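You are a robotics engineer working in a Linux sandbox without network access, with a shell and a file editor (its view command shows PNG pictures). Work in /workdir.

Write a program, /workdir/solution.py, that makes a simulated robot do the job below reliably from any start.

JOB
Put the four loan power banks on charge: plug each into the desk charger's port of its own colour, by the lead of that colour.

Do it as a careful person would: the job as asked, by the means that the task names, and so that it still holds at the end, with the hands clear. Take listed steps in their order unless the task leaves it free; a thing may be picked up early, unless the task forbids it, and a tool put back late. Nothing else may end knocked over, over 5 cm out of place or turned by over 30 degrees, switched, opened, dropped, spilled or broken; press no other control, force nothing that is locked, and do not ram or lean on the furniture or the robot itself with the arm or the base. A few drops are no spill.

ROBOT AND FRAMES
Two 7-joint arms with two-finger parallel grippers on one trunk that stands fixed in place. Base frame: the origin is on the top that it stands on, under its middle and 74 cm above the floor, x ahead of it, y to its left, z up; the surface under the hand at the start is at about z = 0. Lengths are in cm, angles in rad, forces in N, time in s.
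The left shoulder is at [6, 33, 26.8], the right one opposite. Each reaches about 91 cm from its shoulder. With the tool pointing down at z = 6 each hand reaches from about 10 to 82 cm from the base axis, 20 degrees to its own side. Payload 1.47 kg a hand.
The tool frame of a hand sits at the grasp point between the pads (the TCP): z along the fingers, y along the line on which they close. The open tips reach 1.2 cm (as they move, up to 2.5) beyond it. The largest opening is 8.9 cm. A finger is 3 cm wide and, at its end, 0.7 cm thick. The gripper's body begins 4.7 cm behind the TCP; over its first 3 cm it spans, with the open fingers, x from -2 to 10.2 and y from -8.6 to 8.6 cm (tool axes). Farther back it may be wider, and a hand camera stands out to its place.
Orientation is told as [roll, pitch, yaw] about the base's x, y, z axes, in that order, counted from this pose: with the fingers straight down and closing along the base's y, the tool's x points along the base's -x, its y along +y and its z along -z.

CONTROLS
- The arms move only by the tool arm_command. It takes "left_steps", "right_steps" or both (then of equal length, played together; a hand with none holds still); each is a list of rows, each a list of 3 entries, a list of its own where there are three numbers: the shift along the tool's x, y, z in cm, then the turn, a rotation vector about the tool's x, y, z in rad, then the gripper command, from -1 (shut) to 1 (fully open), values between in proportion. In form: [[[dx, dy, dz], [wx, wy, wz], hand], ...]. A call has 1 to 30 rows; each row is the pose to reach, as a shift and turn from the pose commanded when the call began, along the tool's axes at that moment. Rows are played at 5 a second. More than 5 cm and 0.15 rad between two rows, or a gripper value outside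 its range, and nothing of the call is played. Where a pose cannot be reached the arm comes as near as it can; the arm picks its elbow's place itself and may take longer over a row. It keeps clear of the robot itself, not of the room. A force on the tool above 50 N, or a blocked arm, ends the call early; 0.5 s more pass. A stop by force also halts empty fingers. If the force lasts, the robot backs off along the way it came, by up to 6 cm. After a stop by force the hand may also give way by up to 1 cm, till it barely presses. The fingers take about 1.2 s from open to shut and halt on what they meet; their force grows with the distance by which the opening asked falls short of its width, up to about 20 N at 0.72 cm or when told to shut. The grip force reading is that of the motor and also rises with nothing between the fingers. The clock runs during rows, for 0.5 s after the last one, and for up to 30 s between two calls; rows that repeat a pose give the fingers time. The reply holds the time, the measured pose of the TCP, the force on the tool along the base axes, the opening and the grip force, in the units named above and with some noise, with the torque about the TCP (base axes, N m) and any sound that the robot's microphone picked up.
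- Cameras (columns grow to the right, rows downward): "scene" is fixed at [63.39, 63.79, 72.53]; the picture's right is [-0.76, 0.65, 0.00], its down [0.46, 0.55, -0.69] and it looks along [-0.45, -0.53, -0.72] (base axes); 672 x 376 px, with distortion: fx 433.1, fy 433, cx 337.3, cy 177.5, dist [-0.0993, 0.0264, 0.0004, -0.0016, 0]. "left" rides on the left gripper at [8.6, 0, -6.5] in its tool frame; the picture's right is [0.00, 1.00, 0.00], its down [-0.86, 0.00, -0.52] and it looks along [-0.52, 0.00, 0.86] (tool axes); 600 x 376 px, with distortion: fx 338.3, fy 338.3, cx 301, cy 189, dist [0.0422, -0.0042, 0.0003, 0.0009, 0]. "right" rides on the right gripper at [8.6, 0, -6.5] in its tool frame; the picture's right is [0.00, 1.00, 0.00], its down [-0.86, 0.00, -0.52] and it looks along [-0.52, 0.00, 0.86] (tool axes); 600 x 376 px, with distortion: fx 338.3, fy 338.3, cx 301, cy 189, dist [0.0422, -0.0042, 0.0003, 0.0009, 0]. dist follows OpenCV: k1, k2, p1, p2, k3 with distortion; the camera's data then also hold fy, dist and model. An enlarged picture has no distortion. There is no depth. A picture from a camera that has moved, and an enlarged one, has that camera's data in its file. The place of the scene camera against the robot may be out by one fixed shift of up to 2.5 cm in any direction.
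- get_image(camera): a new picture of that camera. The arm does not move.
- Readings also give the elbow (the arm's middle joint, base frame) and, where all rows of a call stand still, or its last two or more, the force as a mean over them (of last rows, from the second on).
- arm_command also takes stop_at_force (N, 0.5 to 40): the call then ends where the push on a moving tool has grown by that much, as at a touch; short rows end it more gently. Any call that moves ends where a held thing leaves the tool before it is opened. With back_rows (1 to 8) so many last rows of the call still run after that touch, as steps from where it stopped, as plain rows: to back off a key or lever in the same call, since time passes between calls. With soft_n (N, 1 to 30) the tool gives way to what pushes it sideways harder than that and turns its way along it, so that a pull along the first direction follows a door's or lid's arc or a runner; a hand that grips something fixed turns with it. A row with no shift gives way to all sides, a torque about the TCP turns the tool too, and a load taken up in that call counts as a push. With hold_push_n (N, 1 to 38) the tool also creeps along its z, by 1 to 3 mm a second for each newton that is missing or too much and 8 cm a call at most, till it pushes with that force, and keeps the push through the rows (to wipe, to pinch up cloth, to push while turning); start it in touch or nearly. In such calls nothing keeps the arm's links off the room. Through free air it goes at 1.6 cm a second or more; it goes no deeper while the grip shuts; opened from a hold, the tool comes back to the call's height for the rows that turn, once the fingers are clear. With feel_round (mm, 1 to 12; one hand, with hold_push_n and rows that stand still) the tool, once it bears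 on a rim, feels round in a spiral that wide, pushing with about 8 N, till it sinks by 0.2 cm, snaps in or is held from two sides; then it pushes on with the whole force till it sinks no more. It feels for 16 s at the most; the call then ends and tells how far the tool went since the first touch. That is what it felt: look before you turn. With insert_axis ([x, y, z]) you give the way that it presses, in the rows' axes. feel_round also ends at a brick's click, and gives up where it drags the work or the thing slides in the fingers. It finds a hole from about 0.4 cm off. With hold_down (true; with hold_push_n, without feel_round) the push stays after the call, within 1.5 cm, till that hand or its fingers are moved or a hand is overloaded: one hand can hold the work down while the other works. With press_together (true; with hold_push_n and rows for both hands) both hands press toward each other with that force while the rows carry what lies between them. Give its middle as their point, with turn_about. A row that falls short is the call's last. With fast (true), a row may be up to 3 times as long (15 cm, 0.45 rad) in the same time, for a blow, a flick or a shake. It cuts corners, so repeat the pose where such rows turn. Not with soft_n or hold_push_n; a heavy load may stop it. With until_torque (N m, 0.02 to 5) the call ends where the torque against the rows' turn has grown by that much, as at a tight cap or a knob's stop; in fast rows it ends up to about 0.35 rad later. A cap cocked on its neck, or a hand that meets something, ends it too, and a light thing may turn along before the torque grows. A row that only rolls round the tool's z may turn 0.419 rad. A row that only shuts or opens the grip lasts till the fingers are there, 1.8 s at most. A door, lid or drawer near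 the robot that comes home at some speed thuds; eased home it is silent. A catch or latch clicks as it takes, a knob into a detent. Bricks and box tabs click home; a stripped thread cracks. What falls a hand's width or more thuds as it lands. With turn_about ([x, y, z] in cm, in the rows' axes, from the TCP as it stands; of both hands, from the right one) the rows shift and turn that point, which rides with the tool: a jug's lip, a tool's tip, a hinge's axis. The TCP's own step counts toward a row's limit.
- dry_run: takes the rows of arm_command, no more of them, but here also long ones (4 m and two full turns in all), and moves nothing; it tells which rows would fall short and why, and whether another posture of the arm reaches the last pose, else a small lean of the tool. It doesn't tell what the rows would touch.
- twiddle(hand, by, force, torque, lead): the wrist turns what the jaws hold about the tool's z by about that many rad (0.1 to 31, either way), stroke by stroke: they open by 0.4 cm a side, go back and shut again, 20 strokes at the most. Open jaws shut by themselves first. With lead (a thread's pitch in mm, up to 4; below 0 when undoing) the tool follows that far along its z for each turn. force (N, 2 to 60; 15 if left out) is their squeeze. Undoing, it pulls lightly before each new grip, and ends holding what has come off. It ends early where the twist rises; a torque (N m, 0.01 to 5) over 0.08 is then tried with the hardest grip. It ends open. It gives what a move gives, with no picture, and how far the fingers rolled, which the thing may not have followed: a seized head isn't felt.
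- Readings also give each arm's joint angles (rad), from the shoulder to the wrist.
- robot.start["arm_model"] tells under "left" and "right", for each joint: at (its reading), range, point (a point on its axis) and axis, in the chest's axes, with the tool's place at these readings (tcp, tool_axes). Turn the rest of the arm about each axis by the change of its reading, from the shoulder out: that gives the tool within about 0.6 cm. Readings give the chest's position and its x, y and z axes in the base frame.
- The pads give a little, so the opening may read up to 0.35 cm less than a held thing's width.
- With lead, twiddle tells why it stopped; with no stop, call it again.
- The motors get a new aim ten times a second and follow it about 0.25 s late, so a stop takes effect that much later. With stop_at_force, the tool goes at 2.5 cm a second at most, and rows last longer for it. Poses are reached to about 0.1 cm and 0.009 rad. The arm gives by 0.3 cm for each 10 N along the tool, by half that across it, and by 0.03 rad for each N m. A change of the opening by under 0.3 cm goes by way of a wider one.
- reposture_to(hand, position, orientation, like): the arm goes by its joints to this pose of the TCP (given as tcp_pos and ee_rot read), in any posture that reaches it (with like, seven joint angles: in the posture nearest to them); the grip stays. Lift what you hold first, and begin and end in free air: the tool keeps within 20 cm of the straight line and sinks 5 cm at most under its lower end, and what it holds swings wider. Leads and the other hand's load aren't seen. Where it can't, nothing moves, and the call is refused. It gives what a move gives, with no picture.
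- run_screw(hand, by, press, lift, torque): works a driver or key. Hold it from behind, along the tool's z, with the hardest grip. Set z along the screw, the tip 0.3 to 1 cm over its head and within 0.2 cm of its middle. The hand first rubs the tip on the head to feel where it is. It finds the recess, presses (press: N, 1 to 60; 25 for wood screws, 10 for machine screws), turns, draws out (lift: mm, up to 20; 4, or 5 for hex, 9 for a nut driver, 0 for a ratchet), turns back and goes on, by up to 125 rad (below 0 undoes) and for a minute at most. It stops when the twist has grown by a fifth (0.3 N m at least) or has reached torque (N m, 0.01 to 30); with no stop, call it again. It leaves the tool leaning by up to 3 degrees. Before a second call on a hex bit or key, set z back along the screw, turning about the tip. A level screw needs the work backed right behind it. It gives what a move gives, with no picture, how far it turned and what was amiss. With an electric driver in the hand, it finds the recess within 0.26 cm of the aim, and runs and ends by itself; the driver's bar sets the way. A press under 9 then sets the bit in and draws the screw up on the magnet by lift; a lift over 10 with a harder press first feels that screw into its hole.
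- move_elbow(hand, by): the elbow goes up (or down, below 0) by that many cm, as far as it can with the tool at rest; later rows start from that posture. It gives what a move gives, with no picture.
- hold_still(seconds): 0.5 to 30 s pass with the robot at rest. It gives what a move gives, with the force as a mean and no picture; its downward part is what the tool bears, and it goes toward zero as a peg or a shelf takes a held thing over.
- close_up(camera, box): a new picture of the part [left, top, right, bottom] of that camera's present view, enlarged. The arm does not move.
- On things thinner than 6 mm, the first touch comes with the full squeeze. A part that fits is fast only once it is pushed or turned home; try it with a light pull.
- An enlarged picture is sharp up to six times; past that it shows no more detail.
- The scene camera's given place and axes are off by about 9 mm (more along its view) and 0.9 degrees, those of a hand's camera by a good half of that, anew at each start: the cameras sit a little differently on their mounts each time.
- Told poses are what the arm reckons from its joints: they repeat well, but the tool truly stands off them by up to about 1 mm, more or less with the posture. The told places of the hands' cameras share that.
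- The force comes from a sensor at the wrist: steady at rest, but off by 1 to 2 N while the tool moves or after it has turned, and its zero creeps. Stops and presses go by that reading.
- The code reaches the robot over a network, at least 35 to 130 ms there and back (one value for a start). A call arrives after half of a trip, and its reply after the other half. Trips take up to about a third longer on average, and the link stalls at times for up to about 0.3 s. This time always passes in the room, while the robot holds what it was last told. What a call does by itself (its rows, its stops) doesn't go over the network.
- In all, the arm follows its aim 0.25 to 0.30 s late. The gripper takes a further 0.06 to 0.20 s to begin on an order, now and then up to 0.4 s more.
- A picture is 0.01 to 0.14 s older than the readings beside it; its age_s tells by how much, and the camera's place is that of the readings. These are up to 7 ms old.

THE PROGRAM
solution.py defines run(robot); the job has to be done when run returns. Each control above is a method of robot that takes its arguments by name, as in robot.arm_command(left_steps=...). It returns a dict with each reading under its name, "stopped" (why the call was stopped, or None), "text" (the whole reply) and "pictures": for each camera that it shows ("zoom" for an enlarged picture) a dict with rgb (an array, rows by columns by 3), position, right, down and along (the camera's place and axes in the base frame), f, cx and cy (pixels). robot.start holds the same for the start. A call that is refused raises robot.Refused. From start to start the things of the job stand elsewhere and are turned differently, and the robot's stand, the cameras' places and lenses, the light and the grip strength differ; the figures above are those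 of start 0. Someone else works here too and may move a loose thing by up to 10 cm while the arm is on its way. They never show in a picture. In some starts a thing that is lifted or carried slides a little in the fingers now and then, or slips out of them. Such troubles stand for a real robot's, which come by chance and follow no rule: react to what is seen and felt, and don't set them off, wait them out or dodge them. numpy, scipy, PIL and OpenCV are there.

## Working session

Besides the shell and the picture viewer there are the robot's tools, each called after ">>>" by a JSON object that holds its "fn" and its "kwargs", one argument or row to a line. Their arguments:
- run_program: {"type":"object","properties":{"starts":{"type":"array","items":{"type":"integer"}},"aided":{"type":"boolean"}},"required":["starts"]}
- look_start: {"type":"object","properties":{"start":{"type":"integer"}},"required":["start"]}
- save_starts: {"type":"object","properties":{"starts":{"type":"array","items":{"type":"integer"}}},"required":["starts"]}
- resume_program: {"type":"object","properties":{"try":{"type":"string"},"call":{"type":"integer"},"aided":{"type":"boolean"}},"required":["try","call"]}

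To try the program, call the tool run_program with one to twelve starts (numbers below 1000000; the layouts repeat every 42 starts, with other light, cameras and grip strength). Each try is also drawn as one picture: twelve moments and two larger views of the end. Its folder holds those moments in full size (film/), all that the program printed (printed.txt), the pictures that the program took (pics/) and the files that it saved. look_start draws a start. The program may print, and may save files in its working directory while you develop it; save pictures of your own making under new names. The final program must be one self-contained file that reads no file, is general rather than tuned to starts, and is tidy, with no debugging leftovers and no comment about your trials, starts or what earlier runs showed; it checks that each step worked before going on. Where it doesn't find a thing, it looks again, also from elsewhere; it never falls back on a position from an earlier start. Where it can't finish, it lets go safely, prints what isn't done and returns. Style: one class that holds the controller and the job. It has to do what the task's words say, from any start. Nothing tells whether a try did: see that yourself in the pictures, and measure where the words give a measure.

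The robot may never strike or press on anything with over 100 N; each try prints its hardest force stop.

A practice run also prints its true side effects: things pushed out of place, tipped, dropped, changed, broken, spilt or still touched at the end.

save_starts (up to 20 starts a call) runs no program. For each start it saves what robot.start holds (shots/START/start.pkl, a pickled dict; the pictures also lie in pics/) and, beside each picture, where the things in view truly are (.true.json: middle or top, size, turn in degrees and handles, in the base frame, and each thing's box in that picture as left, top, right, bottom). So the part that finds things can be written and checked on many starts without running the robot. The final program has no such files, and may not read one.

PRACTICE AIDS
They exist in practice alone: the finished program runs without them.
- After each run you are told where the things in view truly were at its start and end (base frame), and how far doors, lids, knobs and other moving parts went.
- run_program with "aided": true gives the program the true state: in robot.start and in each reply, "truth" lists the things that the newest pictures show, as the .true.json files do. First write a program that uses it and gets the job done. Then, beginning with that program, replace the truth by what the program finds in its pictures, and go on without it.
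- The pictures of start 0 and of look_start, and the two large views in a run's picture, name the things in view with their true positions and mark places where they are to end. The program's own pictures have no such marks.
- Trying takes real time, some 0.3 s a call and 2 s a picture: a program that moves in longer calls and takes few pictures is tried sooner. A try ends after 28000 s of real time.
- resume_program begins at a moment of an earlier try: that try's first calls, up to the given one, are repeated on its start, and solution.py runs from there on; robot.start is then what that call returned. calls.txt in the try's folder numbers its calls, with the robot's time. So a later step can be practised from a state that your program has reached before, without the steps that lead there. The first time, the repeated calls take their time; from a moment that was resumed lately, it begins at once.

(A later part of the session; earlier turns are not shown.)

```bash
cd /workdir && cat src/a_vision.py
```

```text
"""Put four power banks on charge, each by the lead and charger port of its colour.

The printed patches of the charger locate the rack and calibrate the hand
cameras. Each plug is then found on the desk, gripped by its sides, measured in
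the fingers and pushed into its port until it snaps. Lengths are in cm.
"""
from collections import Counter, defaultdict
from functools import partial
from itertools import combinations, product
from operator import attrgetter, itemgetter
from types import SimpleNamespace

import cv2
import numpy as np
from scipy import ndimage
from scipy.optimize import least_squares
from scipy.spatial import cKDTree
from scipy.spatial.transform import Rotation

SIDE = {"left": 1, "right": -1}
OTHER = {"left": "right", "right": "left"}

# Log ratios (red to green, blue to green) of white, and of each colour against it.
WHITE = (0.02, -0.04)
HUES = {"red": (1.0, -0.13), "yellow": (0.2, -1.45), "green": (-0.76, -0.54), "blue": (-0.56, 0.58)}

# Half sizes of a plug's body, the length of its metal shell, and the half
# sizes of the dark mouth of the port that takes it.
PLUGS = {
    "wide": SimpleNamespace(half=np.array([1.3, 0.8, 0.45]), shell=1.2, mouth=(0.66, 0.28)),
    "small": SimpleNamespace(half=np.array([1.2, 0.65, 0.4]), shell=0.7, mouth=(0.478, 0.18)),
}
MATE = {"wide": "small", "small": "wide"}
ROUNDING = 0.2
SLEEVE_RADIUS = 0.28
CORD_WIDTH = 0.28
LEAD_SPAN = 30.0        # how far apart a lead's plugs get without a pull on the cord
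TAUT = 6.0              # N: a pull on a cord that ends a move before a plug comes out of its port
RIM = 0.08
SKEW = (0.1, 0.055)     # pitch and yaw beyond which a plug sits askew in its port
CORNERS = np.array(list(product((-1, 1), repeat=3)))

# The rack, in a frame at the middle of the charger's row of ports, x inward.
PORT_HEIGHT = 4.2
CHARGER_PORTS = (np.arange(4) - 1.5) * 3.4
BANK_PORTS = (-23.5, -14.5, 14.5, 23.5)
PATCH_HALF_WIDTH = 1.3
TOP_PATCH_X = (0.395, 2.385)
TOP_PATCH_Z = 1.613
FRONT_PATCH_X = 0.04
FRONT_PATCH_TOP = 1.28
RACK_PLAN = ((0.0, 16.0), (-29.4, 29.4))
PAINTED_BOX = ((-0.15, 16.0), (-27.5, 27.5), (-1.35, 1.75))
# Front, half width and top of the charger, the row of banks, the base and the clamps.
RACK_BLOCKS = ((0.0, 7.6, 1.6), (0.0, 27.3, 1.2), (0.5, 29.4, -1.2), (6.0, 28.8, 1.9))

# The hand, in a frame at the TCP: x away from its camera, z up the fingers.
TO_TOOL = np.diag([-1.0, 1.0, -1.0])
CAMERA_PLACE = np.array([-8.6, 0.0, 6.5])
CAMERA_AXIS = np.array([0.517, 0.0, -0.856])
FINGER_REACH = 2.53
FINGER_HALF_WIDTH = 1.6
# Heights above the fingertips, and how thick a finger with its linkage is there.
FINGER_PROFILE = ((0.0, 1.0, 4.5, 5.3, 5.8, 7.1), (0.75, 1.4, 1.4, 2.15, 2.85, 5.2))
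FULL_OPENING = 8.89
GRIP_PLAY = 1.1         # the fingers come down this much wider than a plug
CORD_OPENING = 2.1
PORT_OPENING = 2.5      # as far as the plugs in the next ports let the fingers open
DESK_GRIP = 2.62        # height of the TCP with the fingertips just off the desk
GRIP_DEPTH = 2.2        # a held plug's axis lies this far below the TCP
OVERHANG = 0.45         # and its body juts out of the fingers by this much
# Grips, as shifts along a plug: the one for plugging in, then by its nose and by its rear.
GRIP_SHIFTS = (0.0, 2.2, -1.25)
PAD_GIVE = 0.1          # by which a held plug gives way when its tip meets something
HANDOVER_GAP = 0.3      # between the fingers of two hands that hold one plug

REACH = (19.0, 68.0)    # of an upright hand at desk level, from its shoulder
ELBOW_HELP = 0.5        # rad by which the elbow may extend the wrist's range
ARM_GIVE = 0.07         # cm of extra travel for each newton that a push is to reach
SWING_HEIGHT = 16.0
HOVER_HEIGHT = 11.0
CARRY_HEIGHT = 8.8
HANDOVER_PLACE = (-11.5, 7.3)       # x and z in the rack's frame
TOWING_LANE = -23.5     # x in the rack's frame
CORD_ZONE = 10.0        # a plugged-in cord hangs above the desk this far out from its port
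STANDOFF = 2.3          # from plug tip to port while the grip is measured
LOOKOUTS = ((-6, 20), (-13, 7), (1, 33), (1, 7))    # in the rack's frame, to a hand's own side
ATTEMPTS = 10           # at one lead in a row
PATIENCE = 3            # of them may fail
ROUNDS = 4
# Offsets, to the hand's own side and upward, at which a port is tried in turn.
PROBES = ((0, 0.07), (0, 0.07), (0.1, 0.07), (0, 0.3), (0, -0.15), (-0.13, 0.1))


def turn(angles):
    """Rotation matrix of [roll, pitch, yaw]."""
    return Rotation.from_euler("xyz", angles).as_matrix()


def placed(pose, points):
    """Points given in the frame of a pose [x, y, z, roll, pitch, yaw], in the base frame."""
    return np.asarray(points, float) @ turn(pose[3:]).T + pose[:3]


def within(pose, points):
    """Points given in the base frame, in the frame of a pose."""
    return (np.asarray(points, float) - pose[:3]) @ turn(pose[3:])


def wrapped(angle):
    return (angle + np.pi) % (2 * np.pi) - np.pi


def unit(vectors):
    return vectors / np.linalg.norm(vectors, axis=-1, keepdims=True)


# ---------------------------------------------------------------- cameras

def make_view(picture, mount, white):
    """A picture with its camera model, corrected for mount error and colour cast."""
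    left, _, right = np.linalg.svd([picture["right"], picture["down"], picture["along"]])
    rgb = np.asarray(picture["rgb"], np.float32)
    view = SimpleNamespace(
        rgb=rgb, size=np.array(rgb.shape[1::-1]),
        chroma=chroma(cv2.GaussianBlur(rgb, (0, 0), 0.8)) - np.float32(white),
        told_origin=np.array(picture["position"], float), told_axes=left @ right,
        focal=np.array([picture["f"], picture.get("fy", picture["f"])], float),
        centre=np.array([picture["cx"], picture["cy"]], float),
        dist=np.array(picture.get("dist", np.zeros(5)), float))
    return remount(view, mount)


def remount(view, mount):
    """Apply a mount error: a shift and a rotation vector in the camera's axes."""
    view.origin = view.told_origin + mount[:3] @ view.told_axes
    view.axes = Rotation.from_rotvec(mount[3:]).as_matrix() @ view.told_axes
    return view


def project(view, points):
    seen = (np.asarray(points, float) - view.origin) @ view.axes.T
    depth = np.maximum(seen[..., 2], 0.5)
    x, y = seen[..., 0] / depth, seen[..., 1] / depth
    k1, k2, p1, p2, k3 = view.dist
    r = np.minimum(x * x + y * y, 2.0)
    gain = 1 + r * (k1 + r * (k2 + r * k3))
    bent = np.stack([x * gain + 2 * p1 * x * y + p2 * (r + 2 * x * x),
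                     y * gain + 2 * p2 * x * y + p1 * (r + 2 * y * y)], -1)
    return bent * view.focal + view.centre


def on_level(view, pixels, height):
    """Where the rays through the pixels meet a level plane."""
    (fx, fy), (cx, cy) = view.focal, view.centre
    matrix = np.array([[fx, 0, cx], [0, fy, cy], [0, 0, 1]])
    flat = cv2.undistortPoints(np.array(pixels, float).reshape(-1, 1, 2), matrix, view.dist)[:, 0]
    rays = np.c_[flat, np.ones(len(flat))] @ view.axes
    return view.origin + rays * ((height - view.origin[2]) / np.minimum(rays[:, 2:], -0.05))


def scale_at(view, point):
    """Pixels per cm at a point."""
    return view.focal[0] / max((point - view.origin) @ view.axes[2], 1.0)


def in_picture(view, pixels, margin=2):
    return ((pixels > margin) & (pixels < view.size - 1 - margin)).all(-1)


def sample(image, pixels):
    pixels = np.asarray(pixels, np.float32)
    grid = pixels.reshape(len(pixels), -1, 2)
    values = cv2.remap(image, grid, None, cv2.INTER_LINEAR, borderMode=cv2.BORDER_REPLICATE)
    return values.reshape(pixels.shape[:-1] + image.shape[2:])


def chroma(rgb):
    logs = np.log(rgb + 8)
    return logs[..., ::2] - logs[..., 1:2]


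def tint(view, colour):
    """Per pixel, about 1 on the colour and 0 or less on anything else."""
    a, b = HUES[colour]
    u, v = view.chroma[..., 0], view.chroma[..., 1]
    return (u * a + v * b - np.abs(u * b - v * a)) / (a * a + b * b)


def colour_mask(view, colour, level=0.38):
    return (tint(view, colour) > level).astype(np.uint8)


def colour_at(view, points):
    """The colour that the picture shows at these points, or None."""
    pixels = project(view, points)
    if not in_picture(view, pixels).all():
        return None
    strength = {colour: np.median(sample(tint(view, colour), pixels)) for colour in HUES}
    best = max(strength, key=strength.get)
    return best if strength[best] > 0.25 else None


def blank_out(mask, view, points):
    """Clear the part of a mask that the convex hull of some points covers."""
    pixels = project(view, points[(points - view.origin) @ view.axes[2] > 1])
    if len(pixels):
        cv2.fillConvexPoly(mask, cv2.convexHull(np.round(pixels).astype(np.int32)), 0)


# ---------------------------------------------------------------- the rack

def top_patches():
    return np.array([(np.mean(TOP_PATCH_X), y, TOP_PATCH_Z) for y in CHARGER_PORTS])


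def solid_patches(view, colour):
    """The level place and the pixel of each spot of a colour that is shaped like a top patch."""
    _, labels, stats, centres = cv2.connectedComponentsWithStats(colour_mask(view, colour))
    for index in np.flatnonzero(stats[1:, 4] >= 20) + 1:
        rows, columns = np.nonzero(labels == index)
        hull = cv2.convexHull(np.c_[columns, rows])[:, 0]
        outline = on_level(view, hull, PORT_HEIGHT + TOP_PATCH_Z)
        middle, sides, _ = cv2.minAreaRect(outline[:, :2].astype(np.float32))
        solid = stats[index, 4] > 0.95 * cv2.contourArea(hull)
        if solid and 1.5 < min(sides) < 2.7 and 2.0 < max(sides) < 3.3:
            yield np.array(middle), centres[index]


def find_charger(view):
    """Rough rack pose and port colours, or None. Cords may lie over two of the four patches."""
    spots = sorted((place for colour in HUES for place, _ in solid_patches(view, colour)),
                   key=lambda place: place[1])
    for first, second in sorted(combinations(spots, 2), key=lambda pair: pair[0][1] - pair[1][1]):
        across = second - first
        for start, end in combinations(top_patches(), 2):
            if abs(np.linalg.norm(across) - np.linalg.norm(end - start)) < 0.5:
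                pose = np.array([0, 0, PORT_HEIGHT, 0, 0, np.arctan2(-across[0], across[1])])
                pose[:2] = (first + second - placed(pose, start + end)[:2]) / 2
                colours = [colour_at(view, placed(pose, patch + CORNERS * [0.6, 0.8, 0]))
                           for patch in top_patches()]
                if set(colours) == set(HUES):
                    return pose, colours
    return None


def patch_centres(view, rack, colours):
    """Pairs of a top patch's middle (rack frame) and its pixel, given a rough pose of the rack."""
    for colour, patch in zip(colours, top_patches()):
        spots = [(np.linalg.norm(place - placed(rack, patch)[:2]), pixel)
                 for place, pixel in solid_patches(view, colour)]
        distance, pixel = min(spots, key=itemgetter(0), default=(np.inf, None))
        if distance < 6:
            yield patch, pixel


def charger_edges():
    """Points on the borders of the charger's patches and the borders' directions."""
    near, far = TOP_PATCH_X
    lines = []
    for y in CHARGER_PORTS:
        sides = (y - PATCH_HALF_WIDTH, y + PATCH_HALF_WIDTH)
        for x, z in ((near, TOP_PATCH_Z), (far, TOP_PATCH_Z), (FRONT_PATCH_X, FRONT_PATCH_TOP)):
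            lines.append([(x, side, z) for side in sides])
        for side in sides:
            lines.append([(near, side, TOP_PATCH_Z), (far, side, TOP_PATCH_Z)])
            lines.append([(FRONT_PATCH_X, side, -0.8), (FRONT_PATCH_X, side, FRONT_PATCH_TOP)])
    start, end = np.array(lines).transpose(1, 0, 2)
    shares = np.linspace(0.15, 0.85, 5)
    points = np.concatenate([start + share * (end - start) for share in shares])
    return points, np.tile(unit(end - start), (len(shares), 1))


def find_edges(view, points, directions, reach):
    """The strongest edge across each model edge: pixels, normals and which are valid."""
    pixels = project(view, points)
    along = unit(project(view, points + 0.01 * directions) - pixels)
    normals = along[:, ::-1] * [1, -1]
    offsets = np.arange(-reach - 2, reach + 2.01, 0.25)
    scan = pixels[:, None] + offsets[:, None] * normals[:, None]
    profile = np.mean([sample(view.rgb, scan + k * along[:, None]) for k in (-1, 0, 1)], axis=0)
    slope = np.linalg.norm(ndimage.gaussian_filter1d(profile, 3, axis=1, order=1), axis=2)
    peak = slope[:, 8:-8].argmax(1) + 8
    before, top, after = (slope[np.arange(len(peak)), peak + k] for k in (-1, 0, 1))
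    fine = 0.5 * (before - after) / np.minimum(before - 2 * top + after, -1e-6)
    shift = offsets[peak] + 0.25 * np.clip(fine, -1, 1)
    valid = (top > 1.5) & (top >= before) & (top >= after) & in_picture(view, pixels, reach + 3)
    return pixels + shift[:, None] * normals, normals, valid


def fit_charger(views, rack, colours):
    """Mount error of a camera and pose of the rack from several views, or None."""
    def pose_of(x):
        return np.r_[x[6:9], 0, 0, x[9]]

    def priors(x):
        return np.r_[x[:3] / 1.0, x[3:6] / 0.02, (x[8] - PORT_HEIGHT) / 0.1]

    def centre_errors(x):
        return np.concatenate([project(remount(view, x[:6]), placed(pose_of(x), patch)) - pixel
                               for view, patch, pixel in centres] + [priors(x)])

    def edge_points(x, index):
        return placed(pose_of(x), points) + x[10 + 3 * index:13 + 3 * index]

    def edge_errors(x):
        errors = []
        for index, (view, (pixels, normals, valid)) in enumerate(zip(views, found)):
            offsets = project(remount(view, x[:6]), edge_points(x, index)) - pixels
            errors.append((offsets * normals).sum(1)[valid])
        return np.concatenate(errors + [0.3 * priors(x), x[10:] / 0.07])

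    centres = [(view, *pair) for view in views for pair in patch_centres(view, rack, colours)]
    if len(centres) < 9:
        return None
    x = least_squares(centre_errors, np.r_[np.zeros(6), rack[:3], rack[5]], loss="soft_l1", f_scale=2).x
    # Each view gets a small shift of its own, for the arm's error in that posture.
    x = np.r_[x, np.zeros(3 * len(views))]
    points, directions = charger_edges()
    for reach in (4, 2):
        found = [find_edges(remount(view, x[:6]), edge_points(x, index),
                            directions @ turn(pose_of(x)[3:]).T, reach)
                 for index, view in enumerate(views)]
        fit = least_squares(edge_errors, x, loss="soft_l1", f_scale=0.4, x_scale="jac", max_nfev=20)
        x = fit.x
    if np.median(np.abs(fit.fun)) > 0.35 or len(fit.fun) < 0.6 * len(points) * len(views):
        return None
    return x[:6], pose_of(x)


def find_port(view, port, kind, reach):
    """Refine a port's pose within its face by the grey rim round its mouth, or None."""
    cell = 0.01
    mouth = np.array(PLUGS[kind].mouth)

    def grid(margin):
        counts = np.round((mouth + margin) / cell).astype(int)
        return np.meshgrid(*(np.arange(-n, n + 1) * cell for n in counts), indexing="ij")

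    y, z = grid(2.5 * RIM)
    outside = np.maximum(np.abs(y) - mouth[0], np.abs(z) - mouth[1])
    template = cv2.GaussianBlur(np.float32((outside > 0) & (outside <= RIM)), (0, 0), 1.5)
    y, z = grid(2.5 * RIM + reach)
    face = sample(view.rgb, project(view, placed(port, np.stack([0 * y, y, z], -1))))
    grey = cv2.GaussianBlur(face, (0, 0), 1.0).min(2)
    ridges = cv2.morphologyEx(grey, cv2.MORPH_TOPHAT, np.ones((17, 17), np.uint8))
    match = cv2.matchTemplate(np.sqrt(ridges + 2), template, cv2.TM_CCOEFF_NORMED)
    best = np.array(np.unravel_index(match.argmax(), match.shape))
    shift = (best - (np.array(match.shape) - 1) / 2) * cell
    note("port match", match.max(), shift)  #DBG
    if match.max() < 0.4 or np.abs(shift).max() > reach - cell:
        return None
    return np.r_[placed(port, [0, *shift]), port[3:]]


# ---------------------------------------------------------------- plugs

def distance_field(mask):
    """Pixels to the border of a mask, negative inside."""
    inside = cv2.distanceTransform(mask, cv2.DIST_L2, 5)
    outside = cv2.distanceTransform(1 - mask, cv2.DIST_L2, 5)
    field = np.clip(np.where(mask > 0, 0.5 - inside, outside - 0.5), -500, 500)
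    return cv2.GaussianBlur(field.astype(np.float32), (0, 0), 1.0)


def plug_outline(view, pose, kind):
    """Points (plug frame) on the outline that a plug's body and sleeve show to a camera."""
    half = PLUGS[kind].half
    eye = within(pose, view.origin)
    core = CORNERS * (half - ROUNDING)
    ring = core[cv2.convexHull(np.float32(project(view, placed(pose, core))), returnPoints=False)[:, 0]]
    edges = np.roll(ring, -1, 0) - ring
    normals = unit(np.cross(ring - eye, edges))
    normals *= np.sign((normals * ring).sum(1))[:, None]
    body = [ring + ROUNDING * unit(normals + np.roll(normals, 1, 0))]
    for corner, edge, normal in zip(ring, edges, normals):
        count = int(np.linalg.norm(np.cross(edge, unit(eye))) / 0.25) + 1
        body.append(corner + np.outer((np.arange(count) + 0.5) / count, edge) + ROUNDING * normal)
    body = np.concatenate(body)

    axis = np.outer(-half[0] - np.arange(0, 1.3, 0.15), [1, 0, 0])
    miss = np.linalg.norm(np.cross(unit(body - eye)[:, None], axis - eye), axis=2).min(1)
    flank = SLEEVE_RADIUS * unit(np.cross([1, 0, 0], eye))
    sleeve = np.concatenate([axis[1:7] + flank, axis[1:7] - flank])
    beyond_body = ((sleeve[:, None] - ring) * normals).sum(2).max(1) > ROUNDING + 0.1
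    return np.concatenate([body[miss > SLEEVE_RADIUS + 0.12], sleeve[beyond_body]])


def outline_errors(view, field, pose, outline):
    """How far, in cm, each outline point lies from the border of the plug's colour."""
    pixels = project(view, placed(pose, outline))
    errors = ndimage.map_coordinates(field, pixels.T[::-1], float, order=1, mode="nearest")
    return errors / scale_at(view, pose[:3])


def fit_outline(sights, kind, pose_of, start, spread):
    """Fit the parameters of pose_of to (view, field) pairs; gives them and the mean misfit.

    spread tells how far each parameter is expected to lie from its start.
    """
    def misfits(x):
        pose = pose_of(x)
        return np.concatenate([outline_errors(view, field, pose, outline)
                               for (view, field), outline in zip(sights, outlines)])

    def errors(x):
        scaled = misfits(x) / tolerance
        return np.r_[np.sign(scaled) * np.sqrt(np.log1p(scaled ** 2)), (x - start) / spread]

    x = start = np.array(start, float)
    for tolerance in (0.1, 0.03):
        outlines = [plug_outline(view, pose_of(x), kind) for view, _ in sights]
        x = least_squares(errors, x, max_nfev=25, ftol=1e-3).x
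    return x, np.minimum(np.abs(misfits(x)), 0.15).mean()


def lying_height(kind, roll):
    half = PLUGS[kind].half
    return half[1] * abs(np.sin(roll)) + half[2] * abs(np.cos(roll))


def desk_map(view, mask, low, high, cell, height):
    """A mask as seen from straight above, and the place of each of its cells."""
    x, y = np.meshgrid(*(np.arange(a, b, cell) for a, b in zip(low, high)), indexing="ij")
    places = np.stack([x, y, np.full_like(x, height)], -1)
    pixels = project(view, places)
    return ((sample(np.float32(mask), pixels) > 0.5) & in_picture(view, pixels)).astype(np.uint8), places


def thick_spots(top, places, cell):
    """Places where a lead is thicker than its cord, the thickest first."""
    depth = cv2.GaussianBlur(cv2.distanceTransform(top, cv2.DIST_L2, 5) * cell, (0, 0), 0.35 / cell)
    spots = []
    while depth.max() > 0.15 and len(spots) < 6:
        spot = places[np.unravel_index(depth.argmax(), depth.shape)]
        depth[np.linalg.norm(places - spot, axis=2) < 1.8] = 0
        spots.append(spot)
    return spots


def recognise_plug(view, mask, spot, kinds):
    """Misfit, kind and pose of the lying plug that best explains the colour round a spot."""
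    cell = 0.08
    top, places = desk_map(view, mask, spot[:2] - 3.6, spot[:2] + 3.6, cell, 0.5)
    count = int(2.6 / cell)
    x, y = np.mgrid[-count:count + 1, -count:count + 1] * cell
    matches = []
    for yaw in np.arange(-np.pi, np.pi, np.pi / 18):
        ahead, aside = x * np.cos(yaw) + y * np.sin(yaw), np.abs(y * np.cos(yaw) - x * np.sin(yaw))
        shape = (np.abs(ahead) < 1.25) & (aside < 0.7) | (ahead < 0) & (aside < SLEEVE_RADIUS)
        template = np.where(shape, 1, -0.6) * ((ahead > -2.4) & (ahead < 2.0) & (aside < 1.2))
        match = cv2.matchTemplate(np.float32(top), np.float32(template), cv2.TM_CCORR)
        row, column = np.unravel_index(match.argmax(), match.shape)
        matches.append((match.max(), *places[row + count, column + count, :2], yaw))
    best = max(matches)
    rival = max(match for match in matches if abs(wrapped(match[3] - best[3])) > 0.8)

    sights = [(view, distance_field(mask))]
    fits = []
    for match, kind, roll in product((best, rival), kinds, (0, np.pi / 2)):
        def pose_of(x):
            return np.array([x[0], x[1], lying_height(kind, roll), roll, 0, x[2]])
        x, misfit = fit_outline(sights, kind, pose_of, match[1:], np.ones(3))
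        fits.append((misfit, kind, pose_of(x)))
    note("recognise", [(p[1][0], int(p[2][3]), round(float(p[0]), 3)) for p in fits])  #DBG
    # A plug seldom stands on its edge, so that has to fit clearly better.
    return min(fits, key=lambda fit: fit[0] + 0.01 * fit[2][3])


def measure_plug(sights, plug, kind):
    """Full pose and misfit of a plug, taken to be of a kind, from (view, field) pairs.

    Its cord may have rolled it, and may hold it anywhere on the line along which it was first seen.
    """
    fit = partial(fit_outline, sights, kind, np.array)
    upward = np.r_[(plug.eye - plug.pose[:3]) / plug.eye[2], 0, 0, 0]
    pose, _ = min((fit(plug.pose + rise * upward, [1, 1, 0.5, 0.03 + 0.1 * rise, 0.06 + 0.2 * rise, 1])
                   for rise in (0, 0.8, 1.8, 3.0)), key=itemgetter(1))
    fits = [fit(np.r_[pose[:3], roll, pose[4:]], [1, 1, 0.5, 0.08, 0.06, 1])
            for roll in np.arange(-1, 3) * np.pi / 4]
    note("rolls", [(round(float(m), 3), round(float(p[3]), 2)) for p, m in fits])  #DBG
    return min(fits, key=itemgetter(1))


def fit_hold(view, hand_pose, colour, kind, expected, felt=False):
    """Place (hand frame) and pitch of a held plug from its front and rear edges, or None.

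    One camera cannot tell how far away the plug is: that is kept as expected or,
    if the plug's forward place was felt, follows from it.
    """
    cell = 0.01
    half = PLUGS[kind].half
    eye = within(hand_pose, view.origin)
    ray = unit((expected[:3] - eye) * [1, 0, 1])
    across = np.cross(ray, [0, 1, 0])
    forward, sideways = np.arange(-2.2, 2.2, cell), np.arange(-1.3, 1.3, cell)
    plane = expected[:3] * [1, 0, 1] + forward[:, None, None] * across + sideways[:, None] * [0, 1, 0]
    image = sample(tint(view, colour), project(view, placed(hand_pose, plane)))
    aside = np.abs(sideways)
    level = np.median(image[np.ix_(np.abs(forward) < 0.8, aside < 0.3)])
    image = np.clip(image / np.clip(level, 0.3, 1), 0, 1)

    def borders(places, rising, falling, least, most):
        rise, fall = (np.convolve(profile, np.repeat([1, 0, -1], [6, 1, 6]) / 6, "valid")
                      for profile in (rising, -falling))
        places = places[6:-6]
        span = places - places[:, None]
        strength = np.outer(rise.clip(0), fall.clip(0)) * ((span > least) & (span < most))
        return places[list(np.unravel_index(strength.argmax(), strength.shape))], strength.max()

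    shoulders = image[:, aside < half[1]].mean(1) * half[1] / (half[1] - SLEEVE_RADIUS)
    spine = image[:, aside < 0.3].mean(1)
    # Colour that sets in again farther ahead belongs to the rack.
    spine[np.cumsum((forward > 0.3) & (spine < 0.1)) > 0] = 0
    shoulders, spine = ndimage.grey_closing([shoulders, spine], (1, 25))    # bridges highlights
    ends, strength = borders(forward, shoulders, spine, half[0], 2.2 * half[0])
    sleeve = image[np.abs(forward - ends[0] + 0.15) < 0.1].mean(0)
    flanks, _ = borders(sideways, sleeve, sleeve, 1.4 * SLEEVE_RADIUS, 2.6 * SLEEVE_RADIUS)
    # The fingers centre the plug, so a sideways offset is believed only in part.
    middle = 0.65 * np.clip(flanks.mean(), -0.2, 0.2)
    note("edges", ends, middle, strength)  #DBG
    if strength < 0.08:
        return None

    def hold_of(x):
        place = expected[:3] + x[0] * (np.array([0, 0, 1]) if felt else across)
        return np.array([place[0], middle, place[2], x[1]])

    def errors(x):
        corner = turn([0, x[1], 0]) @ ((half - ROUNDING) * [1, 0, 1]) + ROUNDING * across
        sight = hold_of(x)[:3] + [-corner, corner] - eye
        return sight @ across / (sight @ ray) * ((expected[:3] - eye) @ ray) - ends

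    return hold_of(least_squares(errors, np.zeros(2)).x)


def cord_ahead(view, pose, colour, kind):
    """Whether the cord of another lead runs across the nose of a held plug."""
    ahead = PLUGS[kind].half[0] + np.arange(0, 2, 0.05)
    pixels = project(view, placed(pose, [[(x, y, 0.3) for y in (-0.45, 0, 0.45)] for x in ahead]))
    return any(np.median(np.sum((sample(tint(view, name), pixels) > 0.38) & in_picture(view, pixels), 0)) > 4
               for name in HUES if name != colour)


def bare_shell(view, port, colour, kind):
    """How much of a plug's shell shows in front of its port; infinite if the port is empty."""
    half = PLUGS[kind].half
    out = np.arange(0.15, 2 * half[0] - 0.15, 0.05)
    pixels = project(view, placed(port, [[(-x, y, half[2]) for y in (-0.15, 0, 0.15)] for x in out]))
    shows = {name: np.median(sample(tint(view, name), pixels), axis=1) > 0.25 for name in HUES}
    covered = np.any(list(shows.values()), axis=0)
    if not shows[colour].any() or covered[out > PLUGS[kind].shell].mean() < 0.7:
        return np.inf
    return np.max(out[~covered & (out < PLUGS[kind].shell)], initial=0)
```

```bash
cd /workdir && sed -n 1,540p src/b_job.py
```

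```text
def make_plug(colour, kind, pose, cords=None, **more):
    return SimpleNamespace(colour=colour, kind=kind, key=(colour, kind), pose=pose, cords=cords or {}, **more)


def cords_near(plug, reach):
    """The colours of the cords that were seen to pass within some reach of a plug's middle."""
    return [name for name, points in plug.cords.items()
            if (np.linalg.norm(points - plug.pose[:3], axis=1) < reach).sum() > 5]


def on_edge(plug):
    return bool(abs(np.sin(plug.pose[3])) > 0.58)


def plug_corners(pose, kind, margin=0.0):
    """Corners of a box round a plug's body and sleeve."""
    return placed(pose, CORNERS * (PLUGS[kind].half + [0.5, 0, 0] + margin) - [0.5, 0, 0])


def seated_pose(port, kind):
    return np.r_[placed(port, [-PLUGS[kind].half[0], 0, 0]), port[3:]]


def judge_seat(views, port, colour, kind):
    """The pose of the plug in a port, or None if there is none, and whether it is home."""
    half, sights = PLUGS[kind].half, []
    for view in views:
        mask = colour_mask(view, colour)
        blank_out(mask, view, placed(port, CORNERS * [2, 5, 0] + [2, 0, half[2]]))
        sights.append((view, distance_field(mask)))

    def pose_of(x):
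        angles = port[3:] + [0, *x[3:]]
        return np.r_[placed(port, x[:3]) - turn(angles) @ [half[0], 0, 0], angles]

    x, misfit = min((fit_outline(sights, kind, pose_of, [-gap, 0, 0, 0, 0], [0.5, 0.1, 0.1, 0.2, 0.2])
                     for gap in (0, 0.5)), key=itemgetter(1))
    gap = min(bare_shell(view, port, colour, kind) for view in views)
    for view in views:  #DBG
        note("check", colour, kind, gap, x, misfit, view=view, plug=(pose_of(x), kind), data=port)  #DBG
    if misfit > 0.08:
        # Other cords hide too much of its outline.
        return (pose_of([-gap, 0, 0, 0, 0]) if np.isfinite(gap) else None), gap < 0.17
    return pose_of(x), x[0] > -0.11


# ---------------------------------------------------------------- grips

def usual_hold(kind):
    """Place (hand frame) and pitch of a plug that was gripped as intended."""
    return np.array([FINGER_HALF_WIDTH + OVERHANG - PLUGS[kind].half[0], 0, -GRIP_DEPTH, 0])


def held_pose(hand_pose, hold):
    angles = Rotation.from_matrix(turn(hand_pose[3:]) @ turn([0, hold[3], 0])).as_euler("xyz")
    return np.r_[placed(hand_pose, hold[:3]), angles]


def hand_pose_at(port, kind, hold, depth, aside=0.0, up=0.0):
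    """The hand's pose that lines a held plug up with a port, its tip that deep in it."""
    shape = PLUGS[kind]
    angles = np.array([0, -hold[3], port[5]])
    middle = placed(port, [depth - shape.shell - shape.half[0], aside, up])
    return np.r_[middle - turn(angles) @ hold[:3], angles]


def standoff_pose(port, kind, hold):
    """The hand's pose before a port in which its camera sees the held plug apart from the rack."""
    return hand_pose_at(port, kind, hold, -STANDOFF - 6 * np.clip(hold[3], 0, 0.35))


def at_height(pose, height):
    return np.r_[pose[:2], height, pose[3:]]


def upright(pose, height):
    return np.r_[pose[:2], height, 0, 0, pose[5]]


def drawn_back(pose, distance):
    return np.r_[placed(pose, [-0.1 * distance, 0, distance]), pose[3:]]


def grip_pose(plug, shift=0.0, half_turns=0):
    """The hand's pose for gripping a plug, rolled square to it as far as the desk leaves room."""
    roll = wrapped(2 * plug.pose[3] - np.pi * on_edge(plug)) / 2 * (-1) ** half_turns
    most = np.clip((plug.pose[2] - 0.3) / 2, 0, 0.3) if abs(roll) > 0.25 else 0
    angles = np.array([np.clip(roll, -most, most), 0, plug.pose[5] + np.pi * half_turns])
    hold = usual_hold(plug.kind)[:3] + [-shift, 0, 0.35 * on_edge(plug)]
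    pose = np.r_[plug.pose[:3] - turn(angles) @ hold, angles]
    return at_height(pose, max(pose[2], DESK_GRIP + 1.8 * abs(angles[0])))


def grip_opening(plug):
    """How far the fingers are open as they come down on a plug."""
    return 2 * lying_height(plug.kind, plug.pose[3] + np.pi / 2) + GRIP_PLAY


def make_grip(hand, plug, pose, direct=False, slack=0.0):
    """A way to take a plug: direct if it goes in without being laid down, by its cord if there is slack."""
    return SimpleNamespace(hand=hand, plug=plug, pose=pose, direct=direct, slack=slack)


def relay_grips(plug, shift):
    """The grips at one spot of a plug: by either hand, with its wrist wound either way."""
    return [make_grip(hand, plug, grip_pose(plug, shift, turns)) for hand, turns in product(SIDE, (-2, 0, 2))]


def direct_grips(plug):
    """The grips for plugging in. A plug on its edge is taken from the front, to be handed over."""
    passed_on = on_edge(plug)
    shift = GRIP_SHIFTS[-1 if passed_on else 0]
    return [make_grip(hand, plug, grip_pose(plug, shift, turns + SIDE[hand] * passed_on), direct=True)
            for hand, turns in product(SIDE, (-2, 0, 2))]


def cord_pose(points, place):
    """The hand's pose for gripping a cord at a place; None unless it runs straight and single there."""
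    piece = points[np.linalg.norm(points[:, :2] - place[:2], axis=1) < 2, :2]
    if len(piece) < 20:
        return None
    spreads, axes = np.linalg.eigh(np.cov(piece.T))
    if spreads[0] > 0.04 or spreads[1] < 0.8:
        return None
    return np.r_[piece.mean(0), DESK_GRIP, 0, 0, np.arctan2(axes[1, 1], axes[0, 1])]


def entanglement(pose, opening, cords, colour):
    """How fingers that come down at a pose meet the other cords, and how that of one colour.

    Each is 2 if they get it between them, 1 if they tread on it, and else 0.
    """
    levels = {}
    for name, points in cords.items():
        x, y, _ = np.abs(within(upright(pose, 0), points)).T
        levels[name] = sum(np.count_nonzero((x < FINGER_HALF_WIDTH) & (y < opening / 2 + margin)) > 5
                           for margin in (0.15, FINGER_PROFILE[1][0]))
    own = levels.pop(colour)
    return max(levels.values()), own


class ChargingJob:
    """The controller and the job. A step that fails raises RuntimeError with the reason."""

    def __init__(self, robot):
        self.robot = robot
        self.failures = (RuntimeError, ValueError, robot.Refused)
        self.reading = robot.start
        self.heard = ""
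        self.shoulder = {hand: np.array(robot.start["arm_model"][hand]["point"][0][:2]) for hand in SIDE}
        self.aim = {hand: self.measured(hand) for hand in SIDE}
        self.opening = {hand: FULL_OPENING for hand in SIDE}
        self.mount = {hand: np.zeros(6) for hand in SIDE}
        self.white = {hand: WHITE for hand in SIDE}
        self.rack = None
        self.rack_seen_by = {}
        self.ports = {}         # (colour, kind): the port's place along the rack
        self.last_seen = {}     # (colour, kind): where the plug lay
        self.cords = {}         # colour: desk points that the lead covered in the last overview
        self.bad_places = defaultdict(list)     # (colour, kind): where the plug lay awkwardly
        self.seated = set()
        self.squared = set()    # plugs that were set straight in their ports, and may lean within the play
        self.served = set()     # colours that have had their turn in this round
        self.loose = {}         # (colour, kind): pose of a plug that is not home in its port
        self.goes = Counter()                   # (colour, kind): how often the plug was gone for
        self.misses = Counter()                 # (colour, kind): failed goes since the last good one
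        self.held = None        # the grip, while a lead is in the fingers

    # ------------------------------------------------------------ arms

    def bearing(self, hand, place):
        away = place[:2] - self.shoulder[hand]
        return np.arctan2(away[1], away[0])

    def radius(self, hand, place):
        return np.linalg.norm(place[:2] - self.shoulder[hand])

    def measured(self, hand):
        """The hand's pose, its yaw counted on through full turns as the wrist is wound."""
        pose = np.r_[self.reading[f"{hand}_tcp_pos"], self.reading[f"{hand}_ee_rot"]]
        wound = self.bearing(hand, pose) + SIDE[hand] * (self.reading[f"{hand}_joint angles"][6] + np.pi)
        pose[5] = wound + wrapped(pose[5] - wound)
        return pose

    def wrist_room(self, hand, pose):
        """How far the wrist is from the end of its range; below 0 the elbow has to help."""
        wound = SIDE[hand] * (pose[5] - self.bearing(hand, pose))
        return min(wound, 2 * np.pi - wound)

    def strain(self, hand, pose):
        """How awkward an upright pose is for an arm; infinite where it is out of reach."""
        radius, room = self.radius(hand, pose), self.wrist_room(hand, pose)
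        if not REACH[0] < radius < REACH[1] or room < -ELBOW_HELP:
            return np.inf
        return 2 * max(0, 0.15 - room) + max(0, radius - 58) / 10 + max(0, 24 - radius) / 5

    def rows(self, hand, poses):
        start, rows = self.aim[hand], []
        tool = turn(start[3:]) @ TO_TOOL
        grip = float(np.clip(2 * self.opening[hand] / FULL_OPENING - 1, -1, 1))
        for pose in poses:
            vector = Rotation.from_matrix(tool.T @ turn(pose[3:]) @ TO_TOOL).as_rotvec()
            if abs(pose[5] - start[5]) > np.pi:
                vector -= 2 * np.pi * unit(vector)
            rows.append([((pose[:3] - start[:3]) @ tool).tolist(), vector.tolist(), grip])
        return {f"{hand}_steps": rows}

    def reachable(self, hand, poses):
        return "fall short" not in self.robot.dry_run(**self.rows(hand, poses))["text"]

    def play(self, hand, poses, **options):
        """Play one call's rows and keep track of the commanded pose; True if all were reached."""
        start = self.aim[hand]
        self.reading = self.robot.arm_command(**self.rows(hand, poses), **options)
        self.heard += str(self.reading.get("heard", ""))
        stopped, now = self.reading["stopped"], self.measured(hand)
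        if not stopped and "out of reach" not in self.reading["text"]:
            self.aim[hand] = poses[-1].copy()
            return True
        if stopped and "row's line" in stopped:
            path = np.concatenate([np.linspace(a, b, 40) for a, b in zip([start] + poses, poses)])
            now = path[np.linalg.norm((path - now) * [1, 1, 1, 3, 3, 3], axis=1).argmin()]
        self.aim[hand] = now
        return False

    def move(self, hand, *waypoints, step=4.0, force=None):
        """Go through waypoints in straight lines; False if stopped, as at the given force."""
        poses = [self.aim[hand]]
        for goal in waypoints:
            change = goal - poses[-1]
            count = max(np.linalg.norm(change[:3]) / step, np.abs(change[3:]).sum() / 0.145)
            poses.extend(np.linspace(poses[-1], goal, int(np.ceil(count - 1e-6)) + 1)[1:])
        poses = poses[1:] + poses[-1:]
        options = {"stop_at_force": force} if force else {}
        return all(self.play(hand, poses[i:i + 30], **options) for i in range(0, len(poses), 30))

    def glide(self, hand, *waypoints, step=4.0, force=None):
        """A move through free air, which has to get there."""
        if not self.move(hand, *waypoints, step=step, force=force):
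            raise RuntimeError(f"the {hand} hand did not get through: "
                               f"{self.reading['stopped'] or 'out of reach'}")
        drift = self.measured(hand) - self.aim[hand]
        self.aim[hand] += drift if np.abs(drift[:3]).max() > 0.3 else 0.3 * drift

    def set_grip(self, hand, opening):
        """Open or shut the fingers in place; gives the opening that they came to."""
        self.opening[hand] = opening
        self.play(hand, [self.aim[hand]] * 2)
        return self.reading[f"{hand}_opening"]

    def route(self, hand, start, goal, via=()):
        """Waypoints to a goal that turn the wrist evenly and keep off the arm's own base."""
        corners = np.array([start[:2], *via, goal[:2]])
        along = np.r_[0, np.cumsum(np.linalg.norm(np.diff(corners, axis=0), axis=1) + 0.01)]
        wound = [pose[5] - self.bearing(hand, pose) for pose in (start, goal)]
        nearest = min(self.radius(hand, start), self.radius(hand, goal), 24)
        count = int(max(along[-1] / 12, abs(goal[5] - start[5]) / 1.2)) + 1
        waypoints = []
        for gone in np.union1d(along, np.linspace(0, along[-1], count + 1)):
            share = gone / along[-1]
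            pose = start + share * (goal - start)
            pose[:2] = [np.interp(gone, along, corners[:, axis]) for axis in (0, 1)]
            away = pose[:2] - self.shoulder[hand]
            pose[:2] += unit(away) * max(0, nearest - np.linalg.norm(away))
            pose[5] = self.bearing(hand, pose) + wound[0] + share * (wound[1] - wound[0])
            waypoints.append(pose)
        return waypoints

    def rise(self, hand):
        """Take the empty hand clear of the desk; at a slant if a joint's end is in the way."""
        goal = upright(self.aim[hand], SWING_HEIGHT)
        outward = np.r_[unit(goal[:2] - self.shoulder[hand]), 0, 0, 0, 0]
        for slant in (0, 5, -5):
            if self.aim[hand][2] < SWING_HEIGHT - 1:
                self.move(hand, goal + slant * outward, step=2.5)
        if self.aim[hand][2] < HOVER_HEIGHT - 1:
            raise RuntimeError(f"the {hand} hand cannot be raised")

    def swing(self, hand, goal):
        """Take the empty hand high over the desk to a pose; the elbow leans only to help the wrist."""
        self.rise(hand)
        bearing = self.bearing(hand, goal)
        wrist = SIDE[hand] * (goal[5] - bearing) - np.pi
        lean = np.sign(wrist) * (self.wrist_room(hand, goal) < 0.25)
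        posture = [-SIDE[hand] * bearing - 1.2 * lean, -0.3, 1.2 * lean, 2.2, 0.3 * lean, 1.2,
                   np.clip(wrist, -2.8, 2.8)]
        self.reading = self.robot.reposture_to(
            hand=hand, position=goal[:3].tolist(), orientation=wrapped(goal[3:]).tolist(),
            like=[float(angle) for angle in posture])
        self.aim[hand] = self.measured(hand)
        if self.reading["stopped"]:
            raise RuntimeError(f"the {hand} arm did not get through: {self.reading['stopped']}")

    def park(self, hand):
        rest = np.r_[self.shoulder[hand] + [24, 11 * SIDE[hand]], 32, 0, 0, 0.7 * SIDE[hand]]
        if np.abs(self.aim[hand] - rest).max() > 0.5:
            self.swing(hand, rest)

    def travel(self, hand, goal, opening):
        """Park the other hand, then swing this one to a pose and set its fingers."""
        self.park(OTHER[hand])
        if np.abs((self.aim[hand] - goal) * [1, 1, 1, 10, 10, 10]).max() > 0.3:
            self.swing(hand, at_height(goal, max(goal[2], SWING_HEIGHT)))
        if goal[2] < SWING_HEIGHT or opening != self.opening[hand]:
            self.opening[hand] = opening
            self.glide(hand, goal)

    # ------------------------------------------------------------ looking

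    def look(self, hand):
        picture = self.robot.get_image(camera=hand)["pictures"][hand]
        return make_view(picture, self.mount[hand], self.white[hand])

    def zoom(self, hand, points):
        """An enlarged picture of the part of the present view that holds these points."""
        pose = self.measured(hand)
        right, along = turn(pose[3:]) @ [0, 1, 0], turn(pose[3:]) @ CAMERA_AXIS
        view = make_view(dict(self.robot.start["pictures"][hand], position=placed(pose, CAMERA_PLACE),
                              right=right, down=np.cross(along, right), along=along),
                         self.mount[hand], WHITE)
        pixels = project(view, points)
        half = np.clip((np.ptp(pixels, axis=0) / view.size).max(), 1 / 6, 1) * view.size / 2
        middle = np.clip((pixels.min(0) + pixels.max(0)) / 2, half, view.size - half)
        box = np.round(np.r_[middle - half, middle + half]).astype(int).tolist()
        picture = self.robot.close_up(camera=hand, box=box)["pictures"]["zoom"]
        return make_view(picture, self.mount[hand], self.white[hand])

    def face(self, hand, point, angles, distance):
        """Point the open hand's camera at a place from a distance."""
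        pose = np.r_[point - turn(angles) @ (CAMERA_PLACE + distance * CAMERA_AXIS), angles]
        self.travel(hand, pose, FULL_OPENING)

    def lead_mask(self, view, colour):
        """The pixels of a lead, without the rack and the plugs that sit in it."""
        mask = colour_mask(view, colour)
        box = placed(self.rack, list(product(*(np.linspace(*span, 8) for span in PAINTED_BOX))))
        blank_out(mask, view, box)
        for key in self.seated:
            blank_out(mask, view, plug_corners(seated_pose(self.port(*key), key[1]), key[1], 0.25))
        return mask

    def lead_points(self, view, colour):
        """The points of the desk that a lead covers."""
        pixels = np.argwhere(self.lead_mask(view, colour))[:, ::-1]
        return on_level(view, pixels, 0.2) if len(pixels) else np.empty((0, 3))

    # ------------------------------------------------------------ the rack

    def port(self, colour, kind, hand=None):
        rack = self.rack_seen_by.get(hand, self.rack)
        return np.r_[placed(rack, [0, self.ports[colour, kind], 0]), rack[3:]]

    def rack_views(self):
        """Pictures in which to look for the charger, from one place after another."""
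        for hand in SIDE:
            yield make_view(self.robot.start["pictures"][hand], self.mount[hand], WHITE)
        for (x, y, z), hand in product(((37, 4, 26), (46, 12, 28), (30, 20, 28)), SIDE):
            self.travel(hand, np.array([x, y * SIDE[hand], z, 0, 0, 0.0]), FULL_OPENING)
            yield self.look(hand)

    def calibrate(self, hand, colours):
        """Measure a camera's mount error and the rack's pose on the charger's patches."""
        side, views = SIDE[hand], []
        front = placed(self.rack, list(product((-1, 3.5), (-7.8, 7.8), (-1, 2))))
        for distance in (22, 25):
            for angles in ((0, 0, 0), (-0.35, -0.1, 0.1 * side), (0, -0.45, -0.2 * side),
                           (0.35, -0.1, 0.1 * side), (0, -0.15, 0.7 * side)):
                self.face(hand, front.mean(0), self.rack[3:] + angles, distance)
                views.append(self.zoom(hand, front))
            fit = fit_charger(views, self.rack, colours)
            if fit:
                self.mount[hand], self.rack_seen_by[hand] = fit
                gaps = placed(fit[1], (top_patches()[1:] + top_patches()[:-1]) / 2)
                self.white[hand] = np.median([chroma(sample(view.rgb, project(view, gaps)))
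                                              for view in views], axis=(0, 1))
                note("calibrated", hand, *fit, self.white[hand])  #DBG
                return
        raise RuntimeError(f"the {hand} camera could not be calibrated on the charger")

    def read_banks(self, hand):
        """Read the colours of the banks on a hand's side of the charger."""
        places = [y for y in BANK_PORTS if y * SIDE[hand] > 0]
        for pitch in (0, -0.3, 0.3):
            self.face(hand, placed(self.rack, [0, 15 * SIDE[hand], 0]), self.rack[3:] + [0, pitch, 0], 26)
            view = self.look(hand)
            colours = [colour_at(view, placed(self.rack, [(1.2, y + aside, 1.2) for aside in range(-2, 3)]))
                       for y in places]
            if None not in colours:
                self.ports.update({(colour, "small"): y for colour, y in zip(colours, places)})
                return
        raise RuntimeError("the colours of the banks could not be made out")

    def survey(self):
        """Find the rack, calibrate both cameras and see where ports and plugs are."""
        found = next(filter(None, map(find_charger, self.rack_views())), None)
        if not found:
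            raise RuntimeError("the charger was not found")
        self.rack, colours = found
        self.ports.update({(colour, "wide"): y for colour, y in zip(colours, CHARGER_PORTS)})
        for hand in reversed(SIDE):
            self.calibrate(hand, colours)
            self.rack = np.mean(list(self.rack_seen_by.values()), axis=0)
            self.read_banks(hand)
            _, view = next(self.overviews(self.shoulder[hand]))
            for colour in HUES:
                self.plugs_in_sight(hand, view, colour)
        if len(self.ports) < len(HUES) * len(PLUGS):
            raise RuntimeError("not every colour has a bank")

    # ------------------------------------------------------------ finding plugs

    def overview(self, hand, place):
        """Look down on the desk from above a place and note where the leads lie."""
        yaw = SIDE[hand] * max(0, SIDE[hand] * self.bearing(hand, place))
        self.travel(hand, np.r_[place[:2], 33, 0, 0.4, yaw], 0.4)
        view = self.look(hand)
        self.cords = {colour: self.lead_points(view, colour) for colour in HUES}
        return view

    def overviews(self, place):
        """(hand, overview) from one point after another, on the side of a place first."""
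        sides = sorted(SIDE, key=lambda hand: SIDE[hand] * (self.rack[1] - place[1]))
        for (x, y), hand in product(LOOKOUTS, sides):
            yield hand, self.overview(hand, placed(self.rack, [x, y * SIDE[hand], 0]))

    def unplugged(self, colour):
        return [kind for kind in PLUGS if (colour, kind) not in self.seated]

    def expected_place(self, colour, kind):
        if (colour, kind) in self.seated:
            return self.port(colour, kind)[:3]
        return self.last_seen.get((colour, kind), self.port(colour, kind)[:3])

    def sighting(self, view, colour, kind, pose, misfit):
        """A plug as a picture shows it, with the points beside it that each cord covers."""
        cords = {}
        for name in HUES:
            mask = self.lead_mask(view, name)
            if name == colour:
                blank_out(mask, view, plug_corners(pose, kind, 0.12))
                blank_out(mask, view, placed(pose, CORNERS * [4, 0.6, 0.6] - [4, 0, 0]))
            top, places = desk_map(view, mask, pose[:2] - 4.5, pose[:2] + 4.5, 0.1, pose[2])
            cords[name] = places[top > 0]
        return make_plug(colour, kind, pose, misfit=misfit, eye=view.origin, cords=cords)

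    def plugs_in_sight(self, hand, view, colour):
        """The unplugged plugs of a lead in an overview, each made sure of in an enlarged picture."""
        cell, found = 0.12, {}
        wanted = self.unplugged(colour)
        top, places = desk_map(view, self.lead_mask(view, colour), (4, view.origin[1] - 45),
                               (75, view.origin[1] + 45), cell, 0.5)
        for spot in thick_spots(top, places, cell):
            close = self.zoom(hand, spot + CORNERS * [3.2, 3.2, 0])
            misfit, kind, pose = recognise_plug(close, self.lead_mask(close, colour), spot, wanted)
            note("spot", colour, spot, kind, pose, misfit, view=close, plug=(pose, kind))  #DBG
            if misfit < (found[kind].misfit if kind in found else 0.065):
                found[kind] = self.sighting(close, colour, kind, pose, misfit)
                self.last_seen[colour, kind] = pose[:3]
            if sum(plug.misfit < 0.04 for plug in found.values()) == len(wanted):
                break
        return list(found.values())

    def search(self, colour, place):
        """A lead's unplugged plugs, as the first overview that shows any has them."""
        for hand, view in self.overviews(place):
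            found = self.plugs_in_sight(hand, view, colour)
            if found:
                return found
        return []

    def inspect(self, hand, plug):
        """Measure the plug under a hand from both its sides and from above."""
        above, poses = upright(self.aim[hand], HOVER_HEIGHT), []
        for aside in (-7.5, 7.5):
            place = placed(above, [1.5, aside, 0])
            pose = np.r_[place, 0, 0, above[5] + self.bearing(hand, place) - self.bearing(hand, above)]
            if np.isfinite(self.strain(hand, pose)) and self.reachable(hand, [*poses, pose, above]):
                poses.append(pose)
        sights = []
        for pose in (*poses, above):
            self.move(hand, pose)
            view = self.zoom(hand, plug_corners(plug.pose, plug.kind, 1.5))
            sights.append((view, distance_field(self.lead_mask(view, plug.colour))))
        plug = min((self.sighting(view, plug.colour, kind, *measure_plug(sights, plug, kind))
                    for kind in self.unplugged(plug.colour)), key=attrgetter("misfit"))
        for view, _ in sights:  #DBG
            note("inspect", *plug.key, plug.pose, plug.misfit, view=view, plug=(plug.pose, plug.kind), points=plug.cords)  #DBG
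        if plug.misfit > 0.065:
            raise RuntimeError("the plug does not lie as it was seen")
        return plug

    # ------------------------------------------------------------ planning

    def rack_distance(self, points):
        """Level distance from the rack of the nearest of these points."""
        local = within(self.rack, points).reshape(-1, 3)[:, :2]
        return np.linalg.norm(local - np.clip(local, *np.transpose(RACK_PLAN)), axis=1).min()

    def fits(self, pose, opening):
        """Whether the fingers keep off the rack, the plugs that sit in it and their stiff cord ends."""
        rims = [np.linspace((front, side * half, top), end, 60) for front, half, top in RACK_BLOCKS
                for side in (-1, 1) for end in ((front, 0, top), (RACK_PLAN[0][1], side * half, top))]
        points = [placed(self.rack, np.concatenate(rims))]
        top = [*product((-1, 0, 1), (-1, 1), [1]), *product((-2, -3, -4), (-0.5, 0.5), [0])]
        for colour, kind in self.seated:
            points.append(placed(seated_pose(self.port(colour, kind), kind), top * PLUGS[kind].half))
        x, y, z = within(pose, np.concatenate(points)).T
        half_span = opening / 2 + np.interp(z + FINGER_REACH, *FINGER_PROFILE)
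        return np.maximum(np.abs(x) - FINGER_HALF_WIDTH, np.abs(y) - half_span).min() > 0.2

    def fate(self, colour, kind, place):
        """Whether a plug is left hard to get at once its mate has gone in, and how far it is dragged."""
        port = self.port(colour, MATE[kind])
        toward = placed(port, [-CORD_ZONE, 0, -PORT_HEIGHT]) - place
        drag = max(0, np.linalg.norm(toward) - LEAD_SPAN)
        trail = np.linspace(place, place + unit(toward) * drag, 10)
        x, y, _ = within(port, trail[-1])
        return bool(drag > 2 and self.rack_distance(trail) < 7 or x > -CORD_ZONE and abs(y) < 6), drag

    def covers_mate(self, plug, mate):
        """Whether a plug's cord, drawn out from between the rack and its mate, comes to lie on that mate."""
        port = self.port(*plug.key)
        (x, way, _), (mate_x, _, _) = within(port, [plug.pose[:3], mate.pose[:3]])
        return abs(way) > 11 and within(plug.pose, port[:3])[0] > 0 and -CORD_ZONE - 2.5 < mate_x < x - 2

    def passes_mate(self, plug):
        """Whether the way to its port takes a plug past its mate, which twists the cord."""
        way = self.port(*plug.key)[1] - plug.pose[1]
        ahead = np.sign(way) * (self.expected_place(plug.colour, MATE[plug.kind])[1] - plug.pose[1])
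        return 4 < ahead < abs(way)

    def meeting(self, grip, hold):
        """The poses of giver and taker, leaning apart, as a plug is handed over, and the taker's hold."""
        side, anchor = SIDE[grip.hand], self.ports[grip.plug.colour, MATE[grip.plug.kind]]
        aside = np.clip(-self.rack[1], anchor - 16, anchor + 16)
        place = placed(self.rack, [HANDOVER_PLACE[0], aside, HANDOVER_PLACE[1]])
        taken = np.array([2 * FINGER_HALF_WIDTH + HANDOVER_GAP - hold[0], 0, -GRIP_DEPTH, 0])
        giving, taking = (np.array([side * np.pi / 4, 0, yaw]) for yaw in (side * np.pi, 0))
        return (np.r_[place - turn(giving) @ hold[:3], giving],
```

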